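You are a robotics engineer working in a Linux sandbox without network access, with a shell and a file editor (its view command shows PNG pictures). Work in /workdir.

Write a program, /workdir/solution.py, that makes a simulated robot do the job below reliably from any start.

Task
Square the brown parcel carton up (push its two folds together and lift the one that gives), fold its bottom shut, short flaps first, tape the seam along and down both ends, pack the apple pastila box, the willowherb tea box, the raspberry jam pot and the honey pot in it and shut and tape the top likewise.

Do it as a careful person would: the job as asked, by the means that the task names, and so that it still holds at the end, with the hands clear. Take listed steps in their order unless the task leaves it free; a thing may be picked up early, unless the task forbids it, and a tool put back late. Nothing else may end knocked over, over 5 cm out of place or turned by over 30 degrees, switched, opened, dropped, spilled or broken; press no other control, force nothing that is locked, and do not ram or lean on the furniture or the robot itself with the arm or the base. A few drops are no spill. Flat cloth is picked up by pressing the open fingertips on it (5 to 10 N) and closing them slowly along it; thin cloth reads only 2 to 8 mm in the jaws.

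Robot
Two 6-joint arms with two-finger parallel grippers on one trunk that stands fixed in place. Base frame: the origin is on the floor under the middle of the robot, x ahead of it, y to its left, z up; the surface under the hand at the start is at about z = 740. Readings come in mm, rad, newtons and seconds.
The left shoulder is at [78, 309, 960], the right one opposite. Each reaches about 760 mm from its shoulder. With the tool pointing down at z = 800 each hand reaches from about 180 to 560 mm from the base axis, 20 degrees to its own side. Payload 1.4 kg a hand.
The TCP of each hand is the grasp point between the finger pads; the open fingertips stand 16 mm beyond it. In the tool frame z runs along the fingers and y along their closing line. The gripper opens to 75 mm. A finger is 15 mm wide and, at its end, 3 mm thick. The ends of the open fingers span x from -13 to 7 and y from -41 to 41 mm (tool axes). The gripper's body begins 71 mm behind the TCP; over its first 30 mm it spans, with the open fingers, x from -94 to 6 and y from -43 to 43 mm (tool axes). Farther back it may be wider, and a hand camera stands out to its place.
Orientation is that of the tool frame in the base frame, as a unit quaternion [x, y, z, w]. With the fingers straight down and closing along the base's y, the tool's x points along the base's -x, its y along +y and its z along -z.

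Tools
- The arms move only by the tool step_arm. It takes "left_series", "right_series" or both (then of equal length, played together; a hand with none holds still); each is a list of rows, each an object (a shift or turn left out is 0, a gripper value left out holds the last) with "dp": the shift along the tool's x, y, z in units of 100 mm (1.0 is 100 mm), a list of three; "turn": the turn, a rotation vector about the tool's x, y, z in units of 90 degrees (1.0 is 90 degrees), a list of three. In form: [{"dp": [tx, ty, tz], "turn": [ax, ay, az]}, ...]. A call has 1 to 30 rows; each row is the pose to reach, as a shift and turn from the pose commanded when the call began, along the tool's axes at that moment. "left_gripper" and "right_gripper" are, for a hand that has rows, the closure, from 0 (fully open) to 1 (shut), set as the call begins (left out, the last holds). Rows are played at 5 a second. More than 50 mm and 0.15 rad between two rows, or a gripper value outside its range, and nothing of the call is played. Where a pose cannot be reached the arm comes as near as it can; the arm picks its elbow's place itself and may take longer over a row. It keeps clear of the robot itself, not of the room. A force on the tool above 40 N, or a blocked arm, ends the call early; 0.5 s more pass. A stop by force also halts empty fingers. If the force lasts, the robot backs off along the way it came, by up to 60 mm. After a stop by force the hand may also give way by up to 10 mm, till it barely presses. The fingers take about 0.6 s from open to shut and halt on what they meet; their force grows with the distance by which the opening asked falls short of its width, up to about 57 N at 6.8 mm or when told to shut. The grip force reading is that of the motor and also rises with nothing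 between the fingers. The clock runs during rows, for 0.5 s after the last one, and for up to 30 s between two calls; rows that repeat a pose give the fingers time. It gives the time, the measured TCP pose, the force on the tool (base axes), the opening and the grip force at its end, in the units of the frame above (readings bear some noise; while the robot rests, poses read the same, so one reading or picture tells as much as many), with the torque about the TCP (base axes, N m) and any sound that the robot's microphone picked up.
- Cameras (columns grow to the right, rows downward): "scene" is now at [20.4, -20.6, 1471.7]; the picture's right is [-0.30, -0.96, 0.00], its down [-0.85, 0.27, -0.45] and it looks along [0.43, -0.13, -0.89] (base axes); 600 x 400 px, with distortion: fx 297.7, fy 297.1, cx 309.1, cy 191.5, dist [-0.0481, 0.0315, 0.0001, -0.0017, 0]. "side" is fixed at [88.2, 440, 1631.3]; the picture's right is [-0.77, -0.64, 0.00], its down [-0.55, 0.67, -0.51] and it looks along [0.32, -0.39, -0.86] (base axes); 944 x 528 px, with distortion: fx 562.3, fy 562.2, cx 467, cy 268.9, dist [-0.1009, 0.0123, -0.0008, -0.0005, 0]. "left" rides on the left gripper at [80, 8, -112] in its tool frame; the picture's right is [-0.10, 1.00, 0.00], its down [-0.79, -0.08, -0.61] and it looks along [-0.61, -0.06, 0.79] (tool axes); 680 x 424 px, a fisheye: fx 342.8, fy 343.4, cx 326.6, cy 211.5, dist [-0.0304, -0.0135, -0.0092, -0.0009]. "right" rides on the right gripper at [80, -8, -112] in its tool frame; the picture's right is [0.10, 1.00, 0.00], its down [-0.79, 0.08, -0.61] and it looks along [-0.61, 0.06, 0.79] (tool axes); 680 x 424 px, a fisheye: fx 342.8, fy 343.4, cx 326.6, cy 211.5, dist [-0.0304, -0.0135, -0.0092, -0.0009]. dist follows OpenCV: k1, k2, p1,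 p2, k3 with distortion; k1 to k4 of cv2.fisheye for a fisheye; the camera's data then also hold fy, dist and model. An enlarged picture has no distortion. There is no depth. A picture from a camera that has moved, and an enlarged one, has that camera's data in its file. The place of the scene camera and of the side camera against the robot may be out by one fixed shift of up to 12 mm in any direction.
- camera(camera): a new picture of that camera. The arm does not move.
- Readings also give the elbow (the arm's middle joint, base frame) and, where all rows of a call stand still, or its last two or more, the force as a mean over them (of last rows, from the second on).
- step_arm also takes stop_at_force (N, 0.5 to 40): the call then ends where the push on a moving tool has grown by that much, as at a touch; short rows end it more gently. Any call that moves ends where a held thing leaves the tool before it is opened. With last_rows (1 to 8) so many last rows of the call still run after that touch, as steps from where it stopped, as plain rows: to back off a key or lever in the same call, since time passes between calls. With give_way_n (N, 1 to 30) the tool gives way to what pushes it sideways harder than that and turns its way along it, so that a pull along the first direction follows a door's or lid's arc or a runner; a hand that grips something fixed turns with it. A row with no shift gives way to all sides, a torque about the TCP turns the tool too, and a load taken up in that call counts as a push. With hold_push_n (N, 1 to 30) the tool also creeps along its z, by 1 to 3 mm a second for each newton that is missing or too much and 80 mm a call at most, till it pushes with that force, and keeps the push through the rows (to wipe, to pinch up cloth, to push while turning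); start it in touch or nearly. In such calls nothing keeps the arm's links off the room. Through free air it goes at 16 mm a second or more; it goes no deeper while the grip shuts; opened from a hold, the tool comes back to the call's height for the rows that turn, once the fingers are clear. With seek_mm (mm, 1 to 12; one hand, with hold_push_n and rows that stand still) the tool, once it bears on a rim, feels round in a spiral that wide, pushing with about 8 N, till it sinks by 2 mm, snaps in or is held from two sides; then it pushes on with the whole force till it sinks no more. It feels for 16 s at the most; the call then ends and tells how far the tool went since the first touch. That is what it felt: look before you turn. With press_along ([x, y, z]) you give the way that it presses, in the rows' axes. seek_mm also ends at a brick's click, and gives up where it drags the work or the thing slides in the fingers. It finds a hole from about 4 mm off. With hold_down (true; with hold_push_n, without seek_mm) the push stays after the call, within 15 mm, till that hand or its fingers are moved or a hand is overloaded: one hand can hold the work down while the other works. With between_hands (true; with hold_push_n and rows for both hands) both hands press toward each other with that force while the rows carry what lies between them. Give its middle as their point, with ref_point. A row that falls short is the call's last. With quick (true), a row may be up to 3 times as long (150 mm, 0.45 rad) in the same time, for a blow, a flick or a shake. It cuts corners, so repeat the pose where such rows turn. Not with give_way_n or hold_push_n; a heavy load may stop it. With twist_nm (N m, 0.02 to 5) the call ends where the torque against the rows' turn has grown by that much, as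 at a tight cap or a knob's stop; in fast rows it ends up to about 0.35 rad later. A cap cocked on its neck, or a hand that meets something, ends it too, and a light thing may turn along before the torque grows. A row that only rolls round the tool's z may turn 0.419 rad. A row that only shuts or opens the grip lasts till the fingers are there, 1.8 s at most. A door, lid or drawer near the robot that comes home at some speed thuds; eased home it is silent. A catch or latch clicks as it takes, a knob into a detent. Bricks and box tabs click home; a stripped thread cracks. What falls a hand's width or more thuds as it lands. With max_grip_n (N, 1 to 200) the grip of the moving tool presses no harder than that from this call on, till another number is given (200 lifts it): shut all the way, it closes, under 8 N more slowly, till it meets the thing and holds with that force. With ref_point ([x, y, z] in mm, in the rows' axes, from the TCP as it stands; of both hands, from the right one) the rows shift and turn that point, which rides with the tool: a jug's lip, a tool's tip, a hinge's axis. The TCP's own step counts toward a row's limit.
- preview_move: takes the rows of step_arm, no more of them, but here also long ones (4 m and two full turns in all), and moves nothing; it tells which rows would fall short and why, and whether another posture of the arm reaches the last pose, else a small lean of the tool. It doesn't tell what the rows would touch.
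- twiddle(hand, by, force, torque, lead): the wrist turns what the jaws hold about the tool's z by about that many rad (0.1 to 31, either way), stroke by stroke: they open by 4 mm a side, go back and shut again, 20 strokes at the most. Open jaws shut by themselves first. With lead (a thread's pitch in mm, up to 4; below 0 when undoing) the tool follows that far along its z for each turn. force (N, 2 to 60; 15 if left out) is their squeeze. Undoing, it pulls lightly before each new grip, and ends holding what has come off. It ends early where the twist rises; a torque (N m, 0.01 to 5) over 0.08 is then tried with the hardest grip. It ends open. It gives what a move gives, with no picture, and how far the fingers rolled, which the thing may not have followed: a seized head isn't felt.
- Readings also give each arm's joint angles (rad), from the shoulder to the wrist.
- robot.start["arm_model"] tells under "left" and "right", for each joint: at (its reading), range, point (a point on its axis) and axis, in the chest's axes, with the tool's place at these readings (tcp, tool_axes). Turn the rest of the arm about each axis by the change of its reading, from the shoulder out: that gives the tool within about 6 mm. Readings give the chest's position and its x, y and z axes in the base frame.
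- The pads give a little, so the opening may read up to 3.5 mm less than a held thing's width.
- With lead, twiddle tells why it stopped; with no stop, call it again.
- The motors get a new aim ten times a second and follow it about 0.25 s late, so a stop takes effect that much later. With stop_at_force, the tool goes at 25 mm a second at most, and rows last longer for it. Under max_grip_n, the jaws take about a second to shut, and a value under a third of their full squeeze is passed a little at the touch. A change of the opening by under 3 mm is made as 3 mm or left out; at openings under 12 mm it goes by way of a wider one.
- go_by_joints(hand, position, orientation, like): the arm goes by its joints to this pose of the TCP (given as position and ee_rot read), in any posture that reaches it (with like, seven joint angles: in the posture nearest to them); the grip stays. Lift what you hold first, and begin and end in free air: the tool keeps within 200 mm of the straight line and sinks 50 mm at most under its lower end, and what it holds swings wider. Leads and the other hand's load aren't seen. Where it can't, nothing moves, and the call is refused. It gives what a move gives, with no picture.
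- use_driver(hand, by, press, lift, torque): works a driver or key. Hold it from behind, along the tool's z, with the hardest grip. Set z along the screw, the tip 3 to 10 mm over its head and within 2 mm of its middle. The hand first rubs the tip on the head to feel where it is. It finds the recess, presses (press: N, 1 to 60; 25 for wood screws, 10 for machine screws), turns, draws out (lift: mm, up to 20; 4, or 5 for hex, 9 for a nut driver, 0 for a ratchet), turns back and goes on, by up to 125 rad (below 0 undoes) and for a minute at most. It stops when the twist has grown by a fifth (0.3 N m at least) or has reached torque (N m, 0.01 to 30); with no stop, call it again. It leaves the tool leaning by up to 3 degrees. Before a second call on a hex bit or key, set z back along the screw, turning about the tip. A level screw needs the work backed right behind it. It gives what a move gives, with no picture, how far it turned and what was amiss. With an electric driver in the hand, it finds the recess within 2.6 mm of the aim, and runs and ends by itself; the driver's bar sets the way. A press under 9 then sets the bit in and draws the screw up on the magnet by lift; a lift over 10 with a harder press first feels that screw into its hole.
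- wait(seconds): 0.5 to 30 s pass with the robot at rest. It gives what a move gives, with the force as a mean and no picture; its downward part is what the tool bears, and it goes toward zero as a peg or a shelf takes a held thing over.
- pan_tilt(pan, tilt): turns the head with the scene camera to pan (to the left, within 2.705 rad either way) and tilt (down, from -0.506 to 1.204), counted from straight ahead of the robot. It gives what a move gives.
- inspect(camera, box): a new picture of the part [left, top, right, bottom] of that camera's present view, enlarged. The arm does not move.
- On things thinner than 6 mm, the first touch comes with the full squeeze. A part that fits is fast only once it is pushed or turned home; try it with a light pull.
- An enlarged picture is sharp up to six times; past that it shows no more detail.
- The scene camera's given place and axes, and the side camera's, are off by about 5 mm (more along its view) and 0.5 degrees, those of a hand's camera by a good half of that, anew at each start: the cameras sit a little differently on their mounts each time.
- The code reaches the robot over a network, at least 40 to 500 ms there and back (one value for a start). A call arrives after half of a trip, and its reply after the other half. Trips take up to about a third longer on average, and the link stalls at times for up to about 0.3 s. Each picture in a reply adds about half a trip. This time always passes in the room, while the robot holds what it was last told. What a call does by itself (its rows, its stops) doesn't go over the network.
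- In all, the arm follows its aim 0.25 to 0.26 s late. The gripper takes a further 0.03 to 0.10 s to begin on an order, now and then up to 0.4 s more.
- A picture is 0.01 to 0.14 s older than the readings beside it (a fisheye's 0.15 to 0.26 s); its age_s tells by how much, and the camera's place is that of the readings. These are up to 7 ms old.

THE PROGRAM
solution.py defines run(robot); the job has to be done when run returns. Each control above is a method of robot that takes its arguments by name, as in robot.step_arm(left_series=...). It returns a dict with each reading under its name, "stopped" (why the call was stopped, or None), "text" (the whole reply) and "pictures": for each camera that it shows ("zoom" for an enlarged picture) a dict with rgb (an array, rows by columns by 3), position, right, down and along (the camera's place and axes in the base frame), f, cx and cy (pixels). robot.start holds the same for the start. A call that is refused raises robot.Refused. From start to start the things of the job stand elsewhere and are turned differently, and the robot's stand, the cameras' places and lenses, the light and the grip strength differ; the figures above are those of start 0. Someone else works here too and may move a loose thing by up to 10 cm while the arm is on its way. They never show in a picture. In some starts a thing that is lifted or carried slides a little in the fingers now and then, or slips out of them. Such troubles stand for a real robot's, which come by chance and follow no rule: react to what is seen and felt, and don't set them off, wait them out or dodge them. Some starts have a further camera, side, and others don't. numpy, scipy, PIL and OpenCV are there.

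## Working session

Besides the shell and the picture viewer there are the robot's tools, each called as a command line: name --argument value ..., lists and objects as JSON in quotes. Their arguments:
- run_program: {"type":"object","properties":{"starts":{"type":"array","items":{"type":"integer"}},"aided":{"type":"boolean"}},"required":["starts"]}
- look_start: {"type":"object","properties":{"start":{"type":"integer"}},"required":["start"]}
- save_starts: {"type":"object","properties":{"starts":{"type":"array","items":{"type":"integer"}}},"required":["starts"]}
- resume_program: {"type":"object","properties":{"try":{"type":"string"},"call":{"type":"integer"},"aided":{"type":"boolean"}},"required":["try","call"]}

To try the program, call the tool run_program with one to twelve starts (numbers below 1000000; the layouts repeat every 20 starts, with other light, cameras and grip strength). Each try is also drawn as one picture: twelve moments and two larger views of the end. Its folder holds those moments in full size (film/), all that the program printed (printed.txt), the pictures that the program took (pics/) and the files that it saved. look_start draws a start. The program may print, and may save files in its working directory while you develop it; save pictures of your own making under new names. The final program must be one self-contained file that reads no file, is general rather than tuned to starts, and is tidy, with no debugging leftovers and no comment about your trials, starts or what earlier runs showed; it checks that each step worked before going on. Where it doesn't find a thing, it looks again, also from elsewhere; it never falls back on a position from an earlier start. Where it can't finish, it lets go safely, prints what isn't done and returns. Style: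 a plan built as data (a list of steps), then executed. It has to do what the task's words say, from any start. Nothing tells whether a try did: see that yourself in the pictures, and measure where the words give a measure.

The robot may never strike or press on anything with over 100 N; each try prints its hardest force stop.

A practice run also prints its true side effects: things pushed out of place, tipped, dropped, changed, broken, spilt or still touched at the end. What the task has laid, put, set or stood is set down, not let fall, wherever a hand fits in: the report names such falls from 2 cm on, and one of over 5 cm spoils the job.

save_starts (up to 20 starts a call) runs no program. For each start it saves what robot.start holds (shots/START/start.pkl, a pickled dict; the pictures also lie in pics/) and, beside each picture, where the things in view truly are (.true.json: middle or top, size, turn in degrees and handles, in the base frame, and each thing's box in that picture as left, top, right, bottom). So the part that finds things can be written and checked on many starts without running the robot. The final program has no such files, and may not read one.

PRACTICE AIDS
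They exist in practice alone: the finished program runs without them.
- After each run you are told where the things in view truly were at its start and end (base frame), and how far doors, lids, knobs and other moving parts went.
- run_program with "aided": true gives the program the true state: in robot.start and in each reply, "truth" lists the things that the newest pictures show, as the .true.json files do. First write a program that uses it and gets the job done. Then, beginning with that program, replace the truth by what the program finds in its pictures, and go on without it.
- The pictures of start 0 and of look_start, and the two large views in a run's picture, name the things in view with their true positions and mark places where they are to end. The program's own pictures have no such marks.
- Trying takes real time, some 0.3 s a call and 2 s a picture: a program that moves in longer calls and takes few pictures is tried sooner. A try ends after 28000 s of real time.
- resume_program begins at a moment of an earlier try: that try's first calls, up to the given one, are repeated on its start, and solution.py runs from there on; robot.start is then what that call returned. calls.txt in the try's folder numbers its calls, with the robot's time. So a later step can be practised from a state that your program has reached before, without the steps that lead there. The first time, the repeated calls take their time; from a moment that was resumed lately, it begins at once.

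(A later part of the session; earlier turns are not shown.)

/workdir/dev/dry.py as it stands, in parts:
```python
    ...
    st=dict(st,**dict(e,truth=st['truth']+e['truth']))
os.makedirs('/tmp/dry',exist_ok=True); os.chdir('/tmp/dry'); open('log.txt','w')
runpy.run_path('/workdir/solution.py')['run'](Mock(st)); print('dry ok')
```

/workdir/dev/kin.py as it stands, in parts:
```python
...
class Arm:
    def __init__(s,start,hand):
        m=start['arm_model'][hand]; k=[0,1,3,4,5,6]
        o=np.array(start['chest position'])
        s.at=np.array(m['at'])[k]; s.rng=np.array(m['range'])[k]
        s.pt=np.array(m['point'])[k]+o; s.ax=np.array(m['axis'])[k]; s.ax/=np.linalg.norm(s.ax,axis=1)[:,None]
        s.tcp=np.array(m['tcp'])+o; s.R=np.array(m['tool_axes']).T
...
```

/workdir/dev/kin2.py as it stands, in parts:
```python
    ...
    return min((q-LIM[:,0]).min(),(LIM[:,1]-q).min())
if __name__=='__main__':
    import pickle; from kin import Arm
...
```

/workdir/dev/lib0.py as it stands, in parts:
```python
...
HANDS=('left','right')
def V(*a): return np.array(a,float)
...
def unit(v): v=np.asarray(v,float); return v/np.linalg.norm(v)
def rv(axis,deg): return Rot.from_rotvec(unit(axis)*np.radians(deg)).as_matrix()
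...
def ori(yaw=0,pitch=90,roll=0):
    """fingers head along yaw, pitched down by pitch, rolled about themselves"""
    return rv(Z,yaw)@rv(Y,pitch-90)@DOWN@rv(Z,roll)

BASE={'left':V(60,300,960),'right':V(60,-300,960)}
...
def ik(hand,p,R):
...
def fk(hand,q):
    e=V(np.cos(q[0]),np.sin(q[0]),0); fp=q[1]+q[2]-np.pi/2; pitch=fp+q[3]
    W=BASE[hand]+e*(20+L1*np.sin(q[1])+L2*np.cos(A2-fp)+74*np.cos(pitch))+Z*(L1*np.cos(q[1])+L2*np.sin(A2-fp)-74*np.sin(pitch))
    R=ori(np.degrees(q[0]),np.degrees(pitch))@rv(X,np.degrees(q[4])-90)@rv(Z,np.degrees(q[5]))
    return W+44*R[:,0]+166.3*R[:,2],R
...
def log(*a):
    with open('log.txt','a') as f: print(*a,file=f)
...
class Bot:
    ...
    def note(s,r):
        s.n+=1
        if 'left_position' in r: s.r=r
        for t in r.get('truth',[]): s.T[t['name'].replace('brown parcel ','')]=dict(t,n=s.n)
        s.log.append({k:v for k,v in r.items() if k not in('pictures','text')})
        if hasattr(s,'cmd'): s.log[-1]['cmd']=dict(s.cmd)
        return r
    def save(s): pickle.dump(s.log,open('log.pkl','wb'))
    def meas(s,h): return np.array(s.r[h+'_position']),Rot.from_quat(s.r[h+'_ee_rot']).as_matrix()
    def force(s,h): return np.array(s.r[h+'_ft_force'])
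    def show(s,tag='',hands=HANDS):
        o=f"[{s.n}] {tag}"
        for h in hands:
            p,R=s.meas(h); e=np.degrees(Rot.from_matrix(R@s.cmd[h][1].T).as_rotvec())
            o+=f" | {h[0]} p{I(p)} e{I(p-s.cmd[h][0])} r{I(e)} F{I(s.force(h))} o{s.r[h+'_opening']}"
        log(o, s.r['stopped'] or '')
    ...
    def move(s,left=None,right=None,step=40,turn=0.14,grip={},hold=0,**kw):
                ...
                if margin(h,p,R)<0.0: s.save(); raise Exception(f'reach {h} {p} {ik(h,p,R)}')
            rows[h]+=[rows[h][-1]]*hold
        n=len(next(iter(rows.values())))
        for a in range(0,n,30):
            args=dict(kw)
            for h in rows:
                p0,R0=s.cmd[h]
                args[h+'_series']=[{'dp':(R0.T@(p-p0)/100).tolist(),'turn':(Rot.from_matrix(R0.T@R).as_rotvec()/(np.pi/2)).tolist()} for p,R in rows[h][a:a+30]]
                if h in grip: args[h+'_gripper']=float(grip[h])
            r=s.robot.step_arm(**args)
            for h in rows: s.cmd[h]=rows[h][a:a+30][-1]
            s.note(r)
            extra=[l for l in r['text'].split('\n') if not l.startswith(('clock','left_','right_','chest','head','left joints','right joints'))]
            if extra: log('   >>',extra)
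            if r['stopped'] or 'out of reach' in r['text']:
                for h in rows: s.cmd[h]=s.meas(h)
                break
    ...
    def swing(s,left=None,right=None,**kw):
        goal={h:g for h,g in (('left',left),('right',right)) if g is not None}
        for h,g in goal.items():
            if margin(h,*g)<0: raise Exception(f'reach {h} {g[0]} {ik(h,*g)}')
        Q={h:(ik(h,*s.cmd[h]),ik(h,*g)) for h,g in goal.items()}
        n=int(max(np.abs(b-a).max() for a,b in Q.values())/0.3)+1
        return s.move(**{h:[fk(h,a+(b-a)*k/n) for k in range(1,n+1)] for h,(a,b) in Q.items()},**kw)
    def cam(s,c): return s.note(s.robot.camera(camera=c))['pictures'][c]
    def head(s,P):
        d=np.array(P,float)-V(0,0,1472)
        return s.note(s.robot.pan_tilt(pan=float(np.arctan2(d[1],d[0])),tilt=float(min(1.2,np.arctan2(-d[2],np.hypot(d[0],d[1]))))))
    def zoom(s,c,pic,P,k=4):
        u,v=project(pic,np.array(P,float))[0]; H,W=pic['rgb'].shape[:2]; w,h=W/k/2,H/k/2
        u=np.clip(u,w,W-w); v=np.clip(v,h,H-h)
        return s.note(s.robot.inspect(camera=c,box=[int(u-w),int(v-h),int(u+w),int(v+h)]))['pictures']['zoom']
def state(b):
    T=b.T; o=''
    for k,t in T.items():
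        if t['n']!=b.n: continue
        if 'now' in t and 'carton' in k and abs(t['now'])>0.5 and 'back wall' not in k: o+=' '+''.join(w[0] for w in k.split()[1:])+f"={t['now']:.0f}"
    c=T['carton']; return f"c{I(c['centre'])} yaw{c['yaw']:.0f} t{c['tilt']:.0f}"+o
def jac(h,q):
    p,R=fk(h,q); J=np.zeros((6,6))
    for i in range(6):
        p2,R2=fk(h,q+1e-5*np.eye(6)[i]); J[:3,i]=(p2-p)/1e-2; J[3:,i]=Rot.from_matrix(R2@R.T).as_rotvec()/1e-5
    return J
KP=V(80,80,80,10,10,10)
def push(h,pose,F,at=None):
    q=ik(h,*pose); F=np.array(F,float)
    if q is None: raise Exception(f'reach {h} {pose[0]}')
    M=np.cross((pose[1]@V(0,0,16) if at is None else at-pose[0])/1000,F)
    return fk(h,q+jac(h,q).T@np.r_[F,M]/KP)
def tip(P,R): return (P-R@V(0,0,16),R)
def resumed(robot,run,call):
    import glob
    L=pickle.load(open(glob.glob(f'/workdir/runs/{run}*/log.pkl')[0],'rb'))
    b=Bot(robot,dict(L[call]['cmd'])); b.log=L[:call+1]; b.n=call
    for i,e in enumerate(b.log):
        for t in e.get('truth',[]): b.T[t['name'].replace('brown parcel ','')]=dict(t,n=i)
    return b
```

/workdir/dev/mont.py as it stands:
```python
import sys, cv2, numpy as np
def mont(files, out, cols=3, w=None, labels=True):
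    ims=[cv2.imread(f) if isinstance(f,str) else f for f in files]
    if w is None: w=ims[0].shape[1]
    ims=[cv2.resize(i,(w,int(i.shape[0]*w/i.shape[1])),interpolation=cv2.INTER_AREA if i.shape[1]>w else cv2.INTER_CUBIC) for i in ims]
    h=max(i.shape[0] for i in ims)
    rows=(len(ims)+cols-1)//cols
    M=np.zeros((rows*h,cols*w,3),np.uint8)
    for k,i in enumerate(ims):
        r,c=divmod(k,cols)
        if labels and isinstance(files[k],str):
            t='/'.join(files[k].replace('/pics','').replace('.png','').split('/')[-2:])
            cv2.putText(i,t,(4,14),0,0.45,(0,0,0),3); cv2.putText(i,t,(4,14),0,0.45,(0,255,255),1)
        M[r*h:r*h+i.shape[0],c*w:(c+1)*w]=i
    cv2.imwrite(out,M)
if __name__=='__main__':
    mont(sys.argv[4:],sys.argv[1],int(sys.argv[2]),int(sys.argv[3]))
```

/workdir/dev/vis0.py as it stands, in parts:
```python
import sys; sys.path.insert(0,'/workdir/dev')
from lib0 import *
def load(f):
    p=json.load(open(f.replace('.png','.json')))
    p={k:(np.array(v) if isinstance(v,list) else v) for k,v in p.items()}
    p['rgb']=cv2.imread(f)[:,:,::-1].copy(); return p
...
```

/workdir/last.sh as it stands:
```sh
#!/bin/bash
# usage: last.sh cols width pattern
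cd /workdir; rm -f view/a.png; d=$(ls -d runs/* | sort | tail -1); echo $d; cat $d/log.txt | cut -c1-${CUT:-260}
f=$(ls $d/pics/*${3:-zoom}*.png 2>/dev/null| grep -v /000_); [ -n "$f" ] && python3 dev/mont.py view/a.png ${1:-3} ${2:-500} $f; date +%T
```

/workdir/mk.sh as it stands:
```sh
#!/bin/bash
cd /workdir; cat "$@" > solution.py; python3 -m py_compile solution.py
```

resume_program --try "007_start1" --call 13 --aided true

```text
start 1: the program ran to its end; ended at 38 s after 19 calls; force stops 0; side effects: parcel left is still touched; picture: runs/012_start1/film.png
truly, at the start (base frame, mm): brown parcel carton middle [449.0, -173.0, 742.0], turned -90.0 degrees; apple pastila box middle [503.0, 98.0, 765.0], turned -104.0 degrees; brown parcel carton inside top [404.0, -173.0, 813.0], turned -90.0 degrees; willowherb tea box middle [584.0, 79.0, 783.0], turned -104.0 degrees; raspberry jam pot middle [428.0, 162.0, 785.0], turned -104.0 degrees; honey pot middle [407.0, 76.0, 785.0], turned -104.0 degrees; brown parcel carton left bottom flap middle [366.0, -143.0, 748.0], turned to 0.0 degrees (shut 90.0, open 0.0); brown parcel carton front bottom flap middle [362.0, -173.0, 742.0], turned to 0.0 degrees (shut 90.0, open 0.0); brown parcel carton left wall middle [449.0, -143.0, 748.0], turned to 2.0 degrees (shut 90.0, open 0.0); brown parcel carton back bottom flap middle [362.0, -313.0, 751.0], turned to 0.0 degrees (shut 90.0, open 0.0); brown parcel carton back wall middle [448.0, -313.0, 751.0], turned to 178.0 degrees (shut 90.0, open 0.0); brown parcel carton left top flap middle [531.0, -143.0, 748.0], turned to 0.0 degrees (shut 90.0, open 0.0); brown parcel carton front top flap middle [535.0, -174.0, 742.0], turned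 to 0.0 degrees (shut 90.0, open 0.0); brown parcel carton back top flap middle [535.0, -313.0, 751.0], turned to 0.0 degrees (shut 90.0, open 0.0); parcel goods board middle [495.0, 100.0, 744.0], turned -104.0 degrees
truly, at the end (base frame, mm): brown parcel carton middle [450.0, -174.0, 742.0], turned -90.0 degrees; apple pastila box middle [503.0, 98.0, 765.0], turned -104.0 degrees; brown parcel carton inside top [405.0, -174.0, 813.0], turned -90.0 degrees; willowherb tea box middle [584.0, 79.0, 783.0], turned -104.0 degrees; raspberry jam pot middle [428.0, 162.0, 785.0], turned -104.0 degrees; honey pot middle [407.0, 76.0, 785.0], turned -104.0 degrees; brown parcel carton left wall middle [450.0, -144.0, 748.0], turned to 2.0 degrees (shut 90.0, open 0.0); brown parcel carton back bottom flap middle [364.0, -314.0, 751.0], turned to -0.5 degrees (shut 90.0, open 0.0); brown parcel carton left bottom flap middle [367.0, -144.0, 748.0], turned to 0.0 degrees (shut 90.0, open 0.0); brown parcel carton left top flap middle [532.0, -144.0, 748.0], turned to 0.0 degrees (shut 90.0, open 0.0); brown parcel carton front bottom flap middle [363.0, -175.0, 742.0], turned to 0.0 degrees (shut 90.0, open 0.0); brown parcel carton front top flap middle [536.0, -174.0, 742.0], turned to 0.0 degrees (shut 90.0, open 0.0); brown parcel carton back wall middle [450.0, -314.0, 751.0], turned to 178.0 degrees (shut 90.0, open 0.0); parcel goods board middle [495.0, 100.0, 744.0], turned -104.0 degrees; brown parcel carton back top flap middle [536.0, -314.0, 751.0], turned to 0.0 degrees (shut 90.0, open 0.0); red tape gun middle [466.0, -557.0, 769.0], turned 10.0 degrees
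truly, parts that move: brown parcel carton left bottom flap turns from 90 (shut) to 0 (open) degrees: 0 at the start, 0 to 0 on the way, 0 at the end; brown parcel carton front bottom flap turns from 90 (shut) to 0 (open) degrees: 0 at the start, 0 to 0 on the way, 0 at the end; brown parcel carton left wall turns from 90 (shut) to 0 (open) degrees: 2 at the start, 2 to 2 on the way, 2 at the end; brown parcel carton back bottom flap turns from 90 (shut) to 0 (open) degrees: 0 at the start, -0.5 to 0.4 on the way, -0.5 at the end; brown parcel carton back wall turns from 90 (shut) to 0 (open) degrees: 178 at the start, 178 to 178 on the way, 178 at the end; brown parcel carton left top flap turns from 90 (shut) to 0 (open) degrees: 0 at the start, 0 to 0 on the way, 0 at the end; brown parcel carton front top flap turns from 90 (shut) to 0 (open) degrees: 0 at the start, 0 to 0 on the way, 0 at the end; brown parcel carton back top flap turns from 90 (shut) to 0 (open) degrees: 0 at the start, 0 to 0 on the way, 0 at the end
```

```bash
cd /workdir && ./last.sh 3 500
```

```text
runs/012_start1
[15]  | l p(437,-92,760) e(24,-25,58) r(-6,-4,0) F(-2,4,13) o0.0 | r p(309,-325,760) e(3,-2,4) r(0,0,0) F(-2,0,2) o0.0 
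[17]  | l p(437,-93,760) e(24,-25,58) r(-6,-4,0) F(-1,5,13) o0.0 | r p(320,-322,758) e(-7,1,0) r(1,1,0) F(-4,1,1) o0.0 
c(449,-174,742) yaw-90 t0 lw=2 rw=2
[18] 10 | l p(437,-93,760) e(24,-26,58) r(-6,-4,0) F(-2,3,13) o0.0 | r p(322,-322,765) e(-8,1,-4) r(1,2,0) F(0,-1,-1) o0.0 
c(449,-174,742) yaw-90 t0 lw=2 rw=2
[19] 20 | l p(437,-93,760) e(24,-26,58) r(-6,-4,0) F(-2,3,14) o0.0 | r p(328,-323,777) e(-5,0,-4) r(0,1,0) F(0,0,-1) o0.0 
c(449,-174,742) yaw-90 t0 lw=2 rw=2
[20] 35 | l p(437,-93,760) e(24,-26,58) r(-6,-4,0) F(-2,3,13) o0.0 | r p(335,-322,793) e(-6,1,-4) r(0,1,0) F(-1,0,-1) o0.0 
c(450,-174,742) yaw-90 t0 lw=2 rw=2
[22] off | l p(437,-93,760) e(24,-26,58) r(-6,-4,0) F(-2,3,14) o0.0 | r p(317,-322,786) e(0,1,-1) r(0,1,0) F(1,0,0) o0.0 
c(450,-174,742) yaw-90 t0 lw=2 rw=2
c(450,-174,742) yaw-90 t0 lw=2 rw=2
700 right hand would fall short: row 26, 27, 28, 29, 30 (row 26: the arm would meet the robot's body; short by 3.0 mm and 0.0 rad; no clear posture reache
720 right hand would fall short: row 17, 18, 19, 20, 21, 22, 23, 24, 25, 26, 27, 28, 29, 30 (row 17: the arm would meet the robot's body; short by 6.0 mm 
740 right hand would fall short: row 15, 16, 17, 18, 19, 20, 21, 22, 23, 24, 25, 26, 27, 28, 29, 30 (row 15: the arm would meet the robot's body; short by
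760 right hand would fall short: row 15, 16, 17, 18, 19, 20, 21, 22, 23, 24, 25, 26, 27, 28, 29, 30 (row 15: the arm would meet the robot's body; short by
780 right hand would fall short: row 15, 16, 17, 18, 19, 20, 21, 22, 23, 24, 25, 26, 27, 28, 29, 30 (row 15: the arm would meet the robot's body; short by
820 every row is in reach
850 every row is in reach
870 every row is in reach
890 every row is in reach
08:39:47
```

```bash
cd /workdir && cat > dev/e5.py <<'E'
def run(robot):
    b=resumed(robot,'012',17)
    c=b.T['carton']; Rc=rv(Z,c['yaw']+90); C=V(*c['centre'][:2],740)
    W=lambda x,y,z: C+Rc@V(x,y,z)
    RR=Rc@ori(0,82,80)
    p=b.cam('scene')
    def arc(a,r,F):
        c,s=np.cos(np.radians(a)),np.sin(np.radians(a))
        return push('right',tip(W(-52-r*c,-150,8+r*s-8),RR),Rc@V(c,0,-s)*F)
    for a in (0,10,20,35):
        b.move(right=arc(a,70,7),step=5); b.show(a); log(state(b))
    b.zoom('scene',p,W(0,-70,0),2.5)
    b.move(right=arc(35,85,0),step=15); b.show('off'); log(state(b))
    b.note(robot.wait(seconds=2)); log(state(b))
    b.move(right=[tip(W(-125,-150,30),RR),tip(W(-45,-150,45),RR)],step=10); b.show('on'); log(state(b))
    b.zoom('scene',p,W(0,-70,0),2.5)
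    b.move(right=[tip(W(-125,-150,45),RR)],step=20); b.show('off'); log(state(b))
    b.note(robot.wait(seconds=10)); log(state(b))
    b.save()
E
./mk.sh dev/lib0.py dev/e5.py; python3 dev/dry.py 1 012 17 2>&1 | tail -1
```

```text
dry ok
```

resume_program --try "012_start1" --call 17 --aided true

```text
start 1: the program ran to its end; ended at 54 s after 12 calls; force stops 0; side effects: parcel left is still touched; picture: runs/013_start1/film.png
truly, at the start (base frame, mm): brown parcel carton middle [449.0, -173.0, 742.0], turned -90.0 degrees; apple pastila box middle [503.0, 98.0, 765.0], turned -104.0 degrees; brown parcel carton inside top [404.0, -173.0, 813.0], turned -90.0 degrees; willowherb tea box middle [584.0, 79.0, 783.0], turned -104.0 degrees; raspberry jam pot middle [428.0, 162.0, 785.0], turned -104.0 degrees; honey pot middle [407.0, 76.0, 785.0], turned -104.0 degrees; brown parcel carton left bottom flap middle [366.0, -143.0, 748.0], turned to 0.0 degrees (shut 90.0, open 0.0); brown parcel carton front bottom flap middle [362.0, -173.0, 742.0], turned to 0.0 degrees (shut 90.0, open 0.0); brown parcel carton left wall middle [449.0, -143.0, 748.0], turned to 2.0 degrees (shut 90.0, open 0.0); brown parcel carton back bottom flap middle [362.0, -313.0, 751.0], turned to 0.0 degrees (shut 90.0, open 0.0); brown parcel carton back wall middle [448.0, -313.0, 751.0], turned to 178.0 degrees (shut 90.0, open 0.0); brown parcel carton left top flap middle [531.0, -143.0, 748.0], turned to 0.0 degrees (shut 90.0, open 0.0); brown parcel carton front top flap middle [535.0, -174.0, 742.0], turned to 0.0 degrees (shut 90.0, open 0.0); brown parcel carton back top flap middle [535.0, -313.0, 751.0], turned to 0.0 degrees (shut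 90.0, open 0.0); parcel goods board middle [495.0, 100.0, 744.0], turned -104.0 degrees
truly, at the end (base frame, mm): brown parcel carton middle [470.0, -176.0, 742.0], turned -80.0 degrees; apple pastila box middle [503.0, 98.0, 765.0], turned -104.0 degrees; brown parcel carton inside top [426.0, -184.0, 813.0], turned -80.0 degrees; willowherb tea box middle [584.0, 79.0, 783.0], turned -104.0 degrees; raspberry jam pot middle [428.0, 162.0, 785.0], turned -104.0 degrees; honey pot middle [407.0, 76.0, 785.0], turned -104.0 degrees; brown parcel carton left wall middle [465.0, -147.0, 748.0], turned to 2.0 degrees (shut 90.0, open 0.0); brown parcel carton left bottom flap middle [384.0, -161.0, 748.0], turned to 0.0 degrees (shut 90.0, open 0.0); brown parcel carton back bottom flap middle [411.0, -329.0, 751.0], turned to -1.3 degrees (shut 90.0, open 0.0); brown parcel carton left top flap middle [546.0, -132.0, 748.0], turned to 0.0 degrees (shut 90.0, open 0.0); brown parcel carton front bottom flap middle [385.0, -192.0, 742.0], turned to 0.0 degrees (shut 90.0, open 0.0); brown parcel carton front top flap middle [555.0, -161.0, 742.0], turned to 0.0 degrees (shut 90.0, open 0.0); brown parcel carton back wall middle [496.0, -314.0, 751.0], turned to 178.0 degrees (shut 90.0, open 0.0); parcel goods board middle [495.0, 100.0, 744.0], turned -104.0 degrees; brown parcel carton back top flap middle [580.0, -298.0, 751.0], turned to 0.0 degrees (shut 90.0, open 0.0); red tape gun middle [466.0, -557.0, 769.0], turned 10.0 degrees
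truly, parts that move: brown parcel carton left bottom flap turns from 90 (shut) to 0 (open) degrees: 0 at the start, 0 to 0 on the way, 0 at the end; brown parcel carton front bottom flap turns from 90 (shut) to 0 (open) degrees: 0 at the start, 0 to 0 on the way, 0 at the end; brown parcel carton left wall turns from 90 (shut) to 0 (open) degrees: 2 at the start, 2 to 2 on the way, 2 at the end; brown parcel carton back bottom flap turns from 90 (shut) to 0 (open) degrees: 0 at the start, -1.4 to 0.4 on the way, -1.3 at the end; brown parcel carton back wall turns from 90 (shut) to 0 (open) degrees: 178 at the start, 178 to 178 on the way, 178 at the end; brown parcel carton left top flap turns from 90 (shut) to 0 (open) degrees: 0 at the start, 0 to 0 on the way, 0 at the end; brown parcel carton front top flap turns from 90 (shut) to 0 (open) degrees: 0 at the start, 0 to 0 on the way, 0 at the end; brown parcel carton back top flap turns from 90 (shut) to 0 (open) degrees: 0 at the start, 0 to 0 on the way, 0 at the end
```

```bash
cd /workdir && ./last.sh 2 500; head -3 runs/012*/calls.txt
```

```text
runs/013_start1
[19] 0 | l p(443,-98,759) e(31,-31,57) r(-8,-6,0) F(-1,2,12) o0.0 | r p(368,-338,768) e(-19,-3,-9) r(-1,4,-1) F(-2,-1,-1) o0.0 
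c(469,-176,742) yaw-80 t0 bbf=-1 lw=2 rw=2
[20] 10 | l p(444,-98,759) e(31,-31,57) r(-8,-6,0) F(-2,4,11) o0.0 | r p(378,-336,781) e(-6,-2,-6) r(0,1,0) F(-1,-1,-1) o0.0 
c(470,-176,742) yaw-80 t0 bbf=-1 lw=2 rw=2
[21] 20 | l p(444,-98,759) e(31,-31,57) r(-8,-6,0) F(-2,3,11) o0.0 | r p(375,-334,790) e(-6,-1,-5) r(0,1,0) F(-1,0,-2) o0.0 
c(470,-176,742) yaw-80 t0 bbf=-1 lw=2 rw=2
[22] 35 | l p(444,-98,759) e(31,-31,57) r(-8,-6,0) F(-1,3,11) o0.0 | r p(373,-332,801) e(-5,1,-4) r(0,1,0) F(0,-1,-1) o0.0 
c(470,-176,742) yaw-80 t0 bbf=-1 lw=2 rw=2
[24] off | l p(444,-98,759) e(31,-31,57) r(-8,-6,0) F(-2,3,12) o0.0 | r p(327,-323,805) e(2,1,0) r(0,0,0) F(0,1,-1) o0.0 
c(470,-176,742) yaw-80 t0 bbf=-1 lw=2 rw=2
c(470,-176,742) yaw-80 t0 bbf=-1 lw=2 rw=2
[26] on | l p(444,-98,759) e(31,-31,57) r(-8,-6,0) F(-2,2,11) o0.0 | r p(400,-324,803) e(-2,0,2) r(0,-1,0) F(-2,0,0) o0.0 
c(470,-176,742) yaw-80 t0 bbf=-1 lw=2 rw=2
[28] off | l p(444,-98,759) e(31,-31,57) r(-8,-6,0) F(-1,4,12) o0.0 | r p(322,-322,800) e(0,2,-1) r(0,1,0) F(1,0,0) o0.0 
c(470,-176,742) yaw-80 t0 bbf=-1 lw=2 rw=2
c(470,-176,742) yaw-80 t0 bbf=-1 lw=2 rw=2
08:41:49
1 1.3 s pan_tilt
2 5.0 s step_arm
3 6.5 s step_arm
```

```bash
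cd /workdir
cat > dev/sim.py <<'E'
"""own rough replica of the cell, for trying motions offline"""
import sys, os, json, glob, pickle, runpy, mujoco
sys.path.insert(0,'/workdir/dev')
from lib0 import *
PAR=dict(wall_f=0.03,wall_k=0.022,flap_f=0.03,flap_k=0.025,mu_table=0.45,mu_card=0.45,mu_finger=0.9,gun=0.35,err=0.0,rho=0.55)
f=lambda v:' '.join(f'{x/1000:.6f}' for x in v)
wq=lambda R:' '.join(map(str,np.roll(Rot.from_matrix(R).as_quat(),1)))
SEC=[(16,-5,5,0,2.2),(-8,-27,6,1,7),(-30,-50,6,2,18),(-49,-80,6,3,28)]
def finger_meshes():
    o=''
    for s,n in ((1,'p'),(-1,'m')):
        for i in range(3):
            v=[(x,s*y,z) for z,x0,x1,y0,y1 in SEC[i:i+2] for x in (x0,x1) for y in (y0*0.3,y1)]
            o+=f'<mesh name="f{n}{i}" vertex="{f(np.ravel(v))}"/>'
    return o
def arm(h):
    n=h[0].upper(); ct='contype="2" conaffinity="5"' if n=='L' else 'contype="4" conaffinity="3"'
    g=lambda name,a:f'<geom name="{n}_{name}" {ct} rgba=".35 .35 .4 1" {a}/>'
    j=lambda i,ax:f'<joint name="{n}{i}" axis="{ax}" armature="{0.05 if i<3 else 0.005}" frictionloss="{[.4,.7,.7,.08,.08,.06][i]}"/>'
    fing=''.join(f'<body gravcomp="1" name="{n}f{m}"><joint name="{n}f{m}" type="slide" axis="0 {s} 0" range="-0.001 0.0375" armature="1"/>'
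        +''.join(g(f'f{m}{i}',f'type="mesh" mesh="f{m}{i}" mass=".02" condim="4" friction="{PAR["mu_finger"]} .004" priority="1" solref=".008 1"') for i in range(3))
        +g(f'f{m}3',f'type="box" pos="{f((-44,s*16,-56))}" size="{f((50,13,7))}" mass=".02"')+'</body>' for s,m in ((1,'p'),(-1,'m')))
    return f'''<body gravcomp="1" pos="{f(BASE[h])}">{j(0,"0 0 1")}{g("base",'size=".03" mass=".3"')}
<body gravcomp="1" pos=".02 0 0">{j(1,"0 1 0")}{g("upper",'type="capsule" fromto="0 0 0 0 0 .264" size=".035" mass="1.2"')}
<body gravcomp="1" pos="0 0 .264">{j(2,"0 1 0")}{g("fore",'type="capsule" fromto="0.04 0 .06 .245 0 .06" size=".034" mass=".9"')}
<body gravcomp="1" pos=".245 0 .06">{j(3,"0 1 0")}{g("l4",'type="cylinder" fromto=".074 0 .035 .074 0 .095" size=".032" mass=".4"')}
<body gravcomp="1" pos=".074 0 0">{j(4,"0 0 -1")}{g("l5",'type="cylinder" fromto="-.03 0 0 .03 0 0" size=".03" mass=".35"')}
<body gravcomp="1">{j(5,"1 0 0")}<body gravcomp="1" name="{n}tool" pos=".1663 0 -.044" quat="{wq(ori(0,0))}">
{g("motor",f'type="cylinder" fromto="{f((-44,0,-140,-44,0,-88))}" size=".029" mass=".3"')}
{g("plate",f'type="box" pos="{f((-47,0,-76))}" size="{f((47,45,12))}" mass=".1"')}
{g("stalk",f'type="capsule" fromto="{f((-20,0,-119,75,8 if n=="L" else -8,-119))}" size=".005" mass=".01"')}
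{g("cam",f'type="box" pos="{f((85,8 if n=="L" else -8,-119))}" size=".012 .012 .012" euler="0 -38 0" mass=".01"')}
{fing}</body></body></body></body></body></body></body>'''
def carton(c,yaw):
    """body axes: x to the top flaps, y to the left fold, z into the carton"""
    col='rgba=".85 .7 .5 1" friction="%g" solref=".006 1"'%PAR['mu_card']
    def wall(n,w,hh):
        o=f'<geom name="{n}w" type="box" pos="{f((0,-w/2,-1.75))}" size="{f((hh,w/2,1.75))}" mass="{PAR["rho"]*w*hh*2e-6}" contype="8" conaffinity="23" {col}/>'
        for e,s in (('t',1),('b',-1)):
            o+=f'<body name="{n}{e}f" pos="{f((s*hh,-w/2,-1.75))}"><joint name="{n}{e}f" axis="0 {-s} 0" range="-175 135" frictionloss="{PAR["flap_f"]*w/100}" stiffness="{PAR["flap_k"]*w/100}" damping=".002" armature="2e-5" solimpfriction=".999 .9999 .001" solreffriction=".004 1"/><geom name="{n}{e}f" type="box" pos="{f((s*36,0,0))}" size="{f((35,w/2-3,1.7))}" mass="{PAR["rho"]*w*70e-6}" contype="16" conaffinity="31" {col}/></body>'
        return o
    hinge=lambda n,m:f'<joint name="{n}w" axis="-1 0 0" armature="1e-4" '+(f'range="2 178" frictionloss="{4*PAR["wall_f"]}" stiffness="{4*PAR["wall_k"]}" damping=".01" solimpfriction=".999 .9999 .001" solreffriction=".004 1"/>' if m else '/>')
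    return f'''<body name="fw" pos="{f(V(c[0],c[1],743.5)+rv(Z,yaw+90)@V(0,100,0))}" quat="{wq(rv(Z,yaw+90))}"><freejoint name="carton"/>{wall("f",200,50.5)}
<body name="rw" pos="0 -.2 0">{hinge("r",1)}{wall("r",140,47)}<body name="bw" pos="0 -.14 0">{hinge("b",0)}{wall("b",200,50.5)}
<body name="lw" pos="0 -.2 0">{hinge("l",0)}{wall("l",140,47)}</body></body></body></body>'''
GOODS={'apple pastila box':.12,'willowherb tea box':.08,'raspberry jam pot':.2,'honey pot':.2,'parcel goods board':.2}
def build(T):
    o=''
    for n,m in GOODS.items():
        t=T[n]; s=np.array(t['size'])/2; k=n.split()[-2] if 'board' not in n else 'board'
        o+=f'<body name="{n}" pos="{f(t["centre"])}" euler="0 0 {t["yaw"]}"><freejoint name="{k}"/><geom name="{k}" mass="{m}" friction=".5" rgba=".3 .7 .4 1" '+(f'type="cylinder" size="{f(s[1:])}"' if 'pot' in n else f'type="box" size="{f(s)}"')+'/></body>'
    t=T['red tape gun']; m=PAR['gun']
    o+=f'''<body name="red tape gun" pos="{f(t["centre"])}" euler="0 0 {t["yaw"]}"><freejoint name="gun"/>
<geom name="handle" type="box" pos="{f((-90,-17.3,0))}" size="{f((64,11,15))}" mass="{m*.25}" rgba=".8 .1 .1 1" friction=".4"/>
<geom name="roll" type="cylinder" pos="{f((35.5,7.5,0))}" size=".055 .024" mass="{m*.5}" rgba=".7 .4 .1 1" friction=".4"/>
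<geom name="gplate" type="box" pos="{f((40,-12,-28))}" euler="0 0 -20" size=".1 .025 .001" mass="{m*.15}" friction=".4"/>
<geom name="roller" type="cylinder" pos="{f((141.5,-50.5,0))}" size=".012 .026" mass="{m*.1}" rgba=".1 .1 .1 1" friction=".2" priority="1"/>
<geom name="blade" type="capsule" fromto="{f((131,-26,-25,131,-26,25))}" size=".001" mass=".001" friction=".4"/></body>'''
    c=T['brown parcel carton']
    act=''.join(f'<position joint="{n}{i}" kp="{KP[i]}" kv="{7 if i<3 else 1.2}"/>' for n in 'LR' for i in range(6))+''.join(f'<position joint="{n}fp" kp="33000" kv="300" forcerange="-114 114"/>' for n in 'LR')
    return f'''<mujoco><option timestep=".002" integrator="implicitfast" cone="elliptic" impratio="10" noslip_iterations="2"><flag multiccd="enable"/></option><asset>{finger_meshes()}</asset><worldbody>
<geom name="table" type="box" pos=".72 -.22 .72" size=".48 .52 .02" friction="{PAR["mu_table"]}" rgba=".6 .63 .65 1"/>
<geom name="shelf" type="box" pos="0 0 .82" size=".165 .45 .04" rgba=".2 .2 .25 1"/>
<geom name="sign" type="box" pos=".74 .04 .88" size=".003 .215 .15" euler="0 20 0" rgba="1 1 1 1"/>
<geom name="sill" type="box" pos=".4 -.9 .95" size=".6 .15 .08" rgba="1 1 1 1"/>
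{arm("left")}{arm("right")}{carton(c["centre"],c["yaw"])}{o}</worldbody>
<equality><joint joint1="Lfp" joint2="Lfm" solref=".004 1"/><joint joint1="Rfp" joint2="Rfm" solref=".004 1"/>
<joint joint1="bw" joint2="rw" polycoef="{np.pi} -1 0 0 0" solref=".004 1" solimp=".999 .9999 .001"/><joint joint1="lw" joint2="rw" solref=".004 1" solimp=".999 .9999 .001"/></equality><actuator>{act}</actuator></mujoco>'''
class Sim:
    class Refused(Exception): pass
    sim=True
    def __init__(s,start,seed=0):
        st=pickle.load(open(f'/workdir/shots/{start}/start.pkl','rb'))
        T={t['name']:t for g in glob.glob(f'/workdir/shots/{start}/pics/*.true.json') for t in json.load(open(g))['things']}
        T.setdefault('red tape gun',{'centre':[466,-557,769],'yaw':10})
        p=T['apple pastila box']; T.setdefault('parcel goods board',dict(centre=[p['centre'][0]-8,p['centre'][1],744],yaw=p['yaw'],size=[160,260,8]))
        s.m=m=mujoco.MjModel.from_xml_string(build(T)); s.d=d=mujoco.MjData(m); s.st=st
        rng=np.random.default_rng(seed); s.off={h:rng.normal(size=6)*V(.004,.004,.004,.015,.015,.02)*PAR['err'] for h in HANDS}
        s.q0=V(0,0,np.pi/2,0,np.pi/2,0); s.cmd={}; s.g={h:0. for h in HANDS}; s.frames=[]; s.hits={}
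        s.qa={h:[m.joint(f'{h[0].upper()}{i}').qposadr[0] for i in range(6)] for h in HANDS}
        for k,h in enumerate(HANDS):
            s.cmd[h]=(V(*st[h+'_position']),Rot.from_quat(st[h+'_ee_rot']).as_matrix())
            d.qpos[s.qa[h]]=d.ctrl[6*k:6*k+6]=ik(h,*s.cmd[h])-s.q0+s.off[h]
            for x in 'pm': d.joint(h[0].upper()+'f'+x).qpos=.0375
            d.ctrl[12+k]=.0375
        s.shape(2); s.run(0.3); s.start=s.out()
    def shape(s,a,**flaps):
        for n,v in dict(rw=a,bw=180-a,lw=a,**flaps).items(): s.d.joint(n).qpos=np.radians(v)
    def put(s,n,p,R): s.d.joint(n).qpos=np.r_[np.array(p)/1000,np.roll(Rot.from_matrix(R).as_quat(),1)]
    def run(s,T,goal={}):
        d=s.d; c0=d.ctrl.copy(); n=int(round(T/.02)); w=np.zeros(6)
        for i in range(1,n+1):
            for k,h in enumerate(HANDS):
                if h in goal: d.ctrl[6*k:6*k+6]=c0[6*k:6*k+6]+(goal[h]-s.q0+s.off[h]-c0[6*k:6*k+6])*i/n
                now=d.joint(h[0].upper()+'fp').qpos[0]; want=(1-s.g[h])*.0375-(.0034 if s.g[h]==1 else 0)
                d.ctrl[12+k]=np.clip(d.ctrl[12+k]+np.clip(want-d.ctrl[12+k],-.0012,.0012),now-.004,now+.004)
            mujoco.mj_step(s.m,d,10)
            if i%5==0:
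              for k in range(d.ncon):
                a,b=sorted(s.m.geom(g).name for g in d.contact.geom[k])
                if a[:2] in('L_','R_') or ({a,b}&{'roller','roll','handle','gplate','blade'} and b!='table'):
                    mujoco.mj_contactForce(s.m,d,k,w); s.hits[a+':'+b]=max(s.hits.get(a+':'+b,0),w[0])
    def body(s,n): b=s.d.body(n); return b.xpos*1000,b.xmat.reshape(3,3).copy()
    def out(s,stopped=None):
        d=s.d; r=dict(stopped=stopped,clock=d.time,pictures=dict(s.st['pictures'],zoom=s.st['pictures']['scene']),arm_model=s.st['arm_model'])
        for k,h in enumerate(HANDS):
            q=d.qpos[s.qa[h]]+s.q0-s.off[h]; p,R=fk(h,q); w=-np.linalg.lstsq(jac(h,q).T,d.actuator_force[6*k:6*k+6],rcond=1e-2)[0]
            r.update({h+'_position':p.tolist(),h+'_ee_rot':Rot.from_matrix(R).as_quat().tolist(),h+'_ft_force':w[:3].tolist(),h+'_ft_torque':w[3:].tolist(),h+'_opening':round(max(0,2000*d.joint(h[0].upper()+'fp').qpos[0]),1)})
        T=[]
        def thing(n,p,R,dy=0): T.append(dict(name=n,centre=p.round(1).tolist(),yaw=float(np.degrees(np.arctan2(R[1,0],R[0,0]))),tilt=float(np.degrees(np.arccos(np.clip(R[2,2],-1,1)))),R=R))
        for n in list(GOODS)+['red tape gun']: thing(n,*s.body(n))
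        thing('brown parcel carton',d.geom('fw').xpos*1000,s.body('fw')[1]@rv(Z,-90))
        for w in ('front','right','back','left'):
            for e in ('top flap','bottom flap','wall'):
                k=w[0]+''.join(x[0] for x in e.split())
                if k!='fw': T.append(dict(name=f'brown parcel carton {w} {e}',centre=(d.geom(k).xpos*1000).tolist(),now=float(np.degrees(d.joint(k).qpos[0])),pivot=(d.joint(k).xanchor*1000).tolist(),axis=d.joint(k).xaxis.tolist()))
        r['truth']=T; r['text']='clock'+('\nhits '+' '.join(f'{k}={v:.0f}' for k,v in s.hits.items() if v>0.05) if s.hits else ''); s.hits={}
        return r
    def step_arm(s,max_grip_n=None,**k):
        rows={h:k[h+'_series'] for h in HANDS if h+'_series' in k}; c0=dict(s.cmd)
        for h in rows:
            s.g[h]=k.get(h+'_gripper',s.g[h])
            if max_grip_n: s.m.actuator_forcerange[12+HANDS.index(h)]=V(-2,2)*min(57,max_grip_n)
        for i in range(len(next(iter(rows.values())))):
            goal={}
            for h in rows:
                p,R=c0[h]; r=rows[h][i]; s.cmd[h]=(p+R@V(*r['dp'])*100,R@Rot.from_rotvec(V(*r['turn'])*np.pi/2).as_matrix()); goal[h]=ik(h,*s.cmd[h])
            s.run(.2,goal)
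        s.run(.5); return s.out()
    def go_by_joints(s,hand,position,orientation,**k):
        s.cmd[hand]=(V(*position),Rot.from_quat(orientation).as_matrix()); s.run(1.2,{hand:ik(hand,*s.cmd[hand])}); s.run(.4); return s.out()
    def wait(s,seconds): s.run(min(seconds,1)); return s.out()
    def pan_tilt(s,**k): return s.out()
    def camera(s,**k): return s.out()
    def inspect(s,**k): s.snap(); return s.out()
    def snap(s,eye=(950,-450,1150),at=(410,-180,840),W=400,H=300,F=560):
        if os.environ.get('NOSNAP'): return
        eye=V(*eye)/1000; a=unit(V(*at)/1000-eye); r=unit(np.cross(a,Z)); dn=np.cross(a,r)
        u,v=np.meshgrid(np.arange(W)-W/2,np.arange(H)-H/2); D=a+u[...,None]*r/F+v[...,None]*dn/F; D/=np.linalg.norm(D,axis=2)[...,None]
        g=np.zeros(W*H,np.int32); t=np.zeros(W*H)
        try: mujoco.mj_multiRay(s.m,s.d,eye,D.ravel(),None,1,-1,g,t,W*H,5.)
        except TypeError: mujoco.mj_multiRay(s.m,s.d,eye,D.ravel(),None,1,-1,g,t,None,W*H,5.)
        g=g.reshape(H,W); P=D*t.reshape(H,W,1); N=np.cross(np.gradient(P,axis=0),np.gradient(P,axis=1)); N/=np.linalg.norm(N,axis=2)[...,None]+1e-12
        im=s.m.geom_rgba[g][...,2::-1]*(.7+.3*(N@unit(V(.5,-.2,.8))))[...,None]; im[g<0]=.9; im[(g!=np.roll(g,1,0))|(g!=np.roll(g,1,1))]*=.4
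        s.frames.append((im*255).astype(np.uint8))
    def film(s,cols=4):
        from mont import mont
        if s.frames: mont(s.frames,'/workdir/view/s.png',min(cols,len(s.frames)))
if __name__=='__main__':
    for a in sys.argv[2:]: k,v=a.split('='); PAR[k]=float(v)
    os.makedirs('/tmp/dry',exist_ok=True); os.chdir('/tmp/dry'); open('log.txt','w')
    S=Sim(sys.argv[1],int(PAR.get('seed',0)))
    try: runpy.run_path('/workdir/solution.py')['run'](S)
    except Exception:
        import traceback; print(''.join(traceback.format_exc().splitlines(True)[-7:])[-700:])
    S.film(); print(open('log.txt').read())
E
cat > dev/e6.py <<'E'
def frame(b):
    c=b.T['carton']; Rc=rv(Z,c['yaw']+90); C=V(*c['centre'][:2],740)
    return Rc,(lambda x,y,z: C+Rc@V(x,y,z))
def drag(b,goal,yaw):
    Rc,W=frame(b); R=Rc@ori(0,85)
    b.swing(right=tip(W(0,-70,90),R),grip=dict(right=0)); b.move(right=tip(W(0,-70,-3),R),step=25); b.show('touch',['right'])
    R2=rv(Z,yaw)@ori(0,85); P2=V(*goal,740)+rv(Z,yaw)@V(0,-70,-12)
    b.move(right=[tip(W(0,-70,-12),R),tip(P2,R2)],step=15,turn=.07); b.show('dragged',['right']); log(state(b))
    b.move(right=tip(P2+Z*70,R2),step=25); log(state(b))
def run(robot):
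    b=Bot(robot); b.head([400,-200,780]); p=b.cam('scene')
    drag(b,(420,-150),-25)
    Rc,W=frame(b); RL=Rc@ori(0,60); RR=Rc@rv(X,40)@ori(0,80)
    b.swing(left=tip(W(-70,-25,150),RL),right=tip(W(0,-265,60),RR),grip=dict(left=1,right=1))
    b.move(left=tip(W(-70,-28,-2),RL),right=tip(W(0,-260,-4),RR),step=25); b.show()
    for y in (-36,-42,-48,-54):
        b.move(left=tip(W(-70,y,-2),RL),step=5); b.show(y,['left'])
    b.move(left=tip(W(-70,-40,-25),RL),step=10); b.show(); log(state(b))
    b.zoom('scene',p,W(0,-70,0),2.5)
    for z in (-3,15,30):
        b.move(right=tip(W(0,-210,z),RR),step=6); b.show(z); log(state(b))
    b.zoom('scene',p,W(0,-70,0),2.5)
    b.move(right=tip(W(0,-270,30),RR),step=16); log(state(b))
    b.save()
E
./mk.sh dev/lib0.py dev/e6.py; time python3 dev/sim.py 1
```

```text
  File "/workdir/solution.py", line 163, in run
    b.swing(left=tip(W(-70,-25,150),RL),right=tip(W(0,-265,60),RR),grip=dict(left=1,right=1))
    ~~~~~~~^^^^^^^^^^^^^^^^^^^^^^^^^^^^^^^^^^^^^^^^^^^^^^^^^^^^^^^^^^^^^^^^^^^^^^^^^^^^^^^^^^
  File "/workdir/solution.py", line 113, in swing
    if margin(h,*g)<0: raise Exception(f'reach {h} {g[0]} {ik(h,*g)}')
                       ^^^^^^^^^^^^^^^^^^^^^^^^^^^^^^^^^^^^^^^^^^^^^^^
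Exception: reach left [ 353.9 -172.5  903.9] None

   >> ['hits R_fm0:bw=6 R_fp0:lw=1']
[4] touch | r p(448,-242,763) e(1,1,10) r(0,0,0) F(2,1,5) o75.0 
   >> ['hits R_fp0:lw=7 R_fm0:bw=10']
[5] dragged | r p(427,-225,763) e(38,-12,19) r(-3,-7,1) F(8,-3,9) o75.0 
c(443,-160,742) yaw-94 t0
   >> ['hits R_fm0:bw=5']
c(434,-156,742) yaw-96 t0 rw=1 lw=1

real	0m1.393s
user	0m1.433s
sys	0m0.089s
```

```bash
cd /workdir && cat >> dev/lib0.py <<'E'
def frame(b):
    c=b.T['carton']; Rc=rv(Z,c['yaw']+90); C=V(*c['centre'][:2],740)
    return Rc,(lambda x,y,z: C+Rc@V(x,y,z))
def cs(a): return np.cos(np.radians(a)),np.sin(np.radians(a))
E
cat > dev/e6.py <<'E'
def run(robot):
    b=Bot(robot); b.head([400,-200,780]); p=b.cam('scene')
    Rc,W=frame(b); RL=ori(-55,42); RR=Rc@ori(0,82,-80)
    Zm=lambda: b.zoom('scene',p,W(0,-70,0),2.5)
    b.swing(left=tip(W(20,-20,130),RL),right=tip(W(-135,-110,60),RR),grip=dict(left=1,right=1))
    b.move(left=tip(W(20,-20,-8),RL),right=tip(W(-135,-110,-3),RR),step=25); b.show()
    b.move(left=push('left',tip(W(20,-20,0),RL),[0,0,-14]),right=tip(W(-112,-110,-3),RR),step=15); b.show()
    def arc(a,r,F):
        c,s=cs(a); return push('right',tip(W(-52-r*c,-110,8+r*s-8),RR),Rc@V(c,0.45,-s)*F)
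    for a in (0,10,20,35):
        b.move(right=arc(a,68,5),step=5); b.show(a,['right']); log(state(b))
    b.move(right=arc(35,85,0),step=15); log(state(b))
    b.move(right=[tip(W(-125,-120,30),RR),tip(W(-52,-120,45),RR)],step=10); b.show('on',['right']); log(state(b)); Zm()
    b.move(left=tip(W(20,-20,50),RL),right=[tip(W(-125,-120,45),RR)],step=20); log(state(b))
    Rc,W=frame(b); R2=Rc@rv(X,20)@ori(0,82)
    b.move(left=[tip(W(0,20,50),RL),tip(W(-80,20,50),RL),tip(W(-70,-70,40),ori(-75,45))],right=[tip(W(-100,-265,60),RR),tip(W(-20,-265,60),R2)])
    b.move(left=tip(W(-70,-70,-12),ori(-75,45)),right=tip(W(-20,-260,-4),R2),step=20); b.show()
    b.move(left=push('left',tip(W(-70,-70,-4),ori(-75,45)),[0,0,-14]),right=tip(W(-20,-230,-4),R2),step=15); b.show()
    for a in (0,8,16,24):
        c,s=cs(a); b.move(right=push('right',tip(W(-20,-100-140*c,140*s-3),R2),Rc@V(-1,5,0)),step=6); b.show(a); log(state(b))
    Zm()
    b.move(right=tip(W(-20,-270,50),R2),step=16); log(state(b))
    b.save()
E
./mk.sh dev/lib0.py dev/e6.py; time python3 dev/sim.py 1
```

```text
   >> ['hits L_fp0:lw=5 L_fm0:lw=5 R_fm0:table=13']
[4]  | l p(467,-190,761) e(4,-6,18) r(-1,-2,0) F(-3,4,4) o0 | r p(313,-280,756) e(1,3,3) r(0,0,0) F(0,2,5) o0 
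   >> ['hits R_fm0:table=9 L_fp0:lw=7 L_fm0:lw=7 R_fp0:table=2']
[5]  | l p(466,-189,760) e(69,-84,115) r(-19,-16,-1) F(-5,5,15) o0 | r p(314,-280,756) e(-21,3,3) r(0,4,0) F(-9,3,12) o0 
   >> ['hits R_fp0:table=1 R_fm0:table=8 L_fp0:lw=7 L_fm0:lw=7 R_fp0:fbf=2 R_fp0:bbf=2 R_fm0:bbf=2']
[6] 0 | r p(328,-277,756) e(-47,-11,-14) r(-2,10,-1) F(-1,1,1) o0 
c(453,-176,741) yaw-90 t0
   >> ['hits L_fp0:lw=7 L_fm0:lw=7 R_fp0:fbf=2 R_fp0:bbf=4 R_fm0:bbf=2']
[7] 10 | r p(328,-277,764) e(-45,-11,-16) r(-2,9,-1) F(-4,0,-4) o0 
c(453,-176,741) yaw-90 t0 bbf=-6
   >> ['hits L_fp0:lw=7 L_fm0:lw=7 R_fp0:bbf=4 R_fm0:bbf=1']
[8] 20 | r p(329,-275,774) e(-42,-9,-16) r(-2,9,-1) F(-6,1,-4) o0 
c(453,-175,741) yaw-90 t0 bbf=-14
   >> ['hits L_fp0:lw=8 L_fm0:lw=7 R_fp0:bbf=4 R_fm0:bbf=0']
[9] 35 | r p(334,-273,787) e(-37,-6,-13) r(-1,8,-1) F(-5,1,-3) o0 
c(454,-174,741) yaw-91 t0 bbf=-26
   >> ['hits L_fp0:lw=8 L_fm0:lw=7 R_fp0:bbf=4']
c(454,-173,741) yaw-91 t0 bbf=-35
   >> ['hits L_fp0:lw=7 L_fm0:lw=7 R_fm0:bbf=8']
[11] on | r p(345,-297,796) e(-50,-4,-4) r(-1,10,-1) F(-12,0,4) o0 
c(453,-176,741) yaw-89 t0 bbf=-41
   >> ['hits L_fp0:lw=7 L_fm0:lw=6 R_fm0:bbf=7']
c(437,-158,742) yaw-81 t0 rw=1 bbf=-41 lw=1
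   >> ['hits L_fp0:bbf=3 L_fm0:bbf=3 R_fp0:table=3']
[15]  | l p(376,-237,761) e(1,-9,22) r(-2,-1,0) F(-6,9,6) o0 | r p(454,-428,756) e(-1,-4,5) r(0,0,0) F(3,-3,2) o0 
   >> ['hits R_fp0:table=9 L_fp0:bbf=4 L_fm0:bbf=4']
[16]  | l p(377,-236,760) e(49,-92,110) r(-21,-11,-1) F(-6,7,16) o0 | r p(456,-410,756) e(6,-15,5) r(-2,-1,0) F(7,-7,2) o0 
   >> ['hits R_fp0:table=4 L_fp0:bbf=4 L_fm0:bbf=4 R_fm0:rw=5']
[17] 0 | l p(376,-236,760) e(49,-91,110) r(-21,-11,-1) F(-5,7,16) o0 | r p(456,-409,756) e(23,-33,1) r(-7,-6,0) F(-5,-2,2) o0 
c(440,-162,742) yaw-81 t0
   >> ['hits R_fp0:table=1 L_fp0:bbf=8 L_fm0:bbf=8 R_fm0:rw=6']
[18] 8 | l p(376,-236,760) e(49,-91,109) r(-21,-11,-1) F(-5,6,16) o0 | r p(455,-408,757) e(22,-33,-18) r(-7,-6,1) F(1,-5,-6) o0 
c(439,-162,742) yaw-81 t0
   >> ['hits L_fp0:bbf=8 L_fm0:bbf=8 R_fm0:rw=6 R_fm0:bw=6']
[19] 16 | l p(376,-236,760) e(49,-91,109) r(-21,-11,-1) F(-5,6,16) o0 | r p(434,-374,790) e(1,-3,-4) r(0,0,0) F(3,-2,-1) o0 
c(439,-162,742) yaw-81 t0
   >> ['hits L_fp0:bbf=7 L_fm0:bbf=8']
[20] 24 | l p(376,-236,760) e(49,-91,109) r(-21,-11,-1) F(-5,6,16) o0 | r p(434,-369,809) e(1,-4,-3) r(-1,0,0) F(4,-3,-1) o0 
c(439,-162,742) yaw-81 t0
   >> ['hits L_fp0:bbf=7 L_fm0:bbf=8']
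c(439,-162,742) yaw-81 t0

real	0m6.901s
user	0m7.002s
sys	0m0.069s
```

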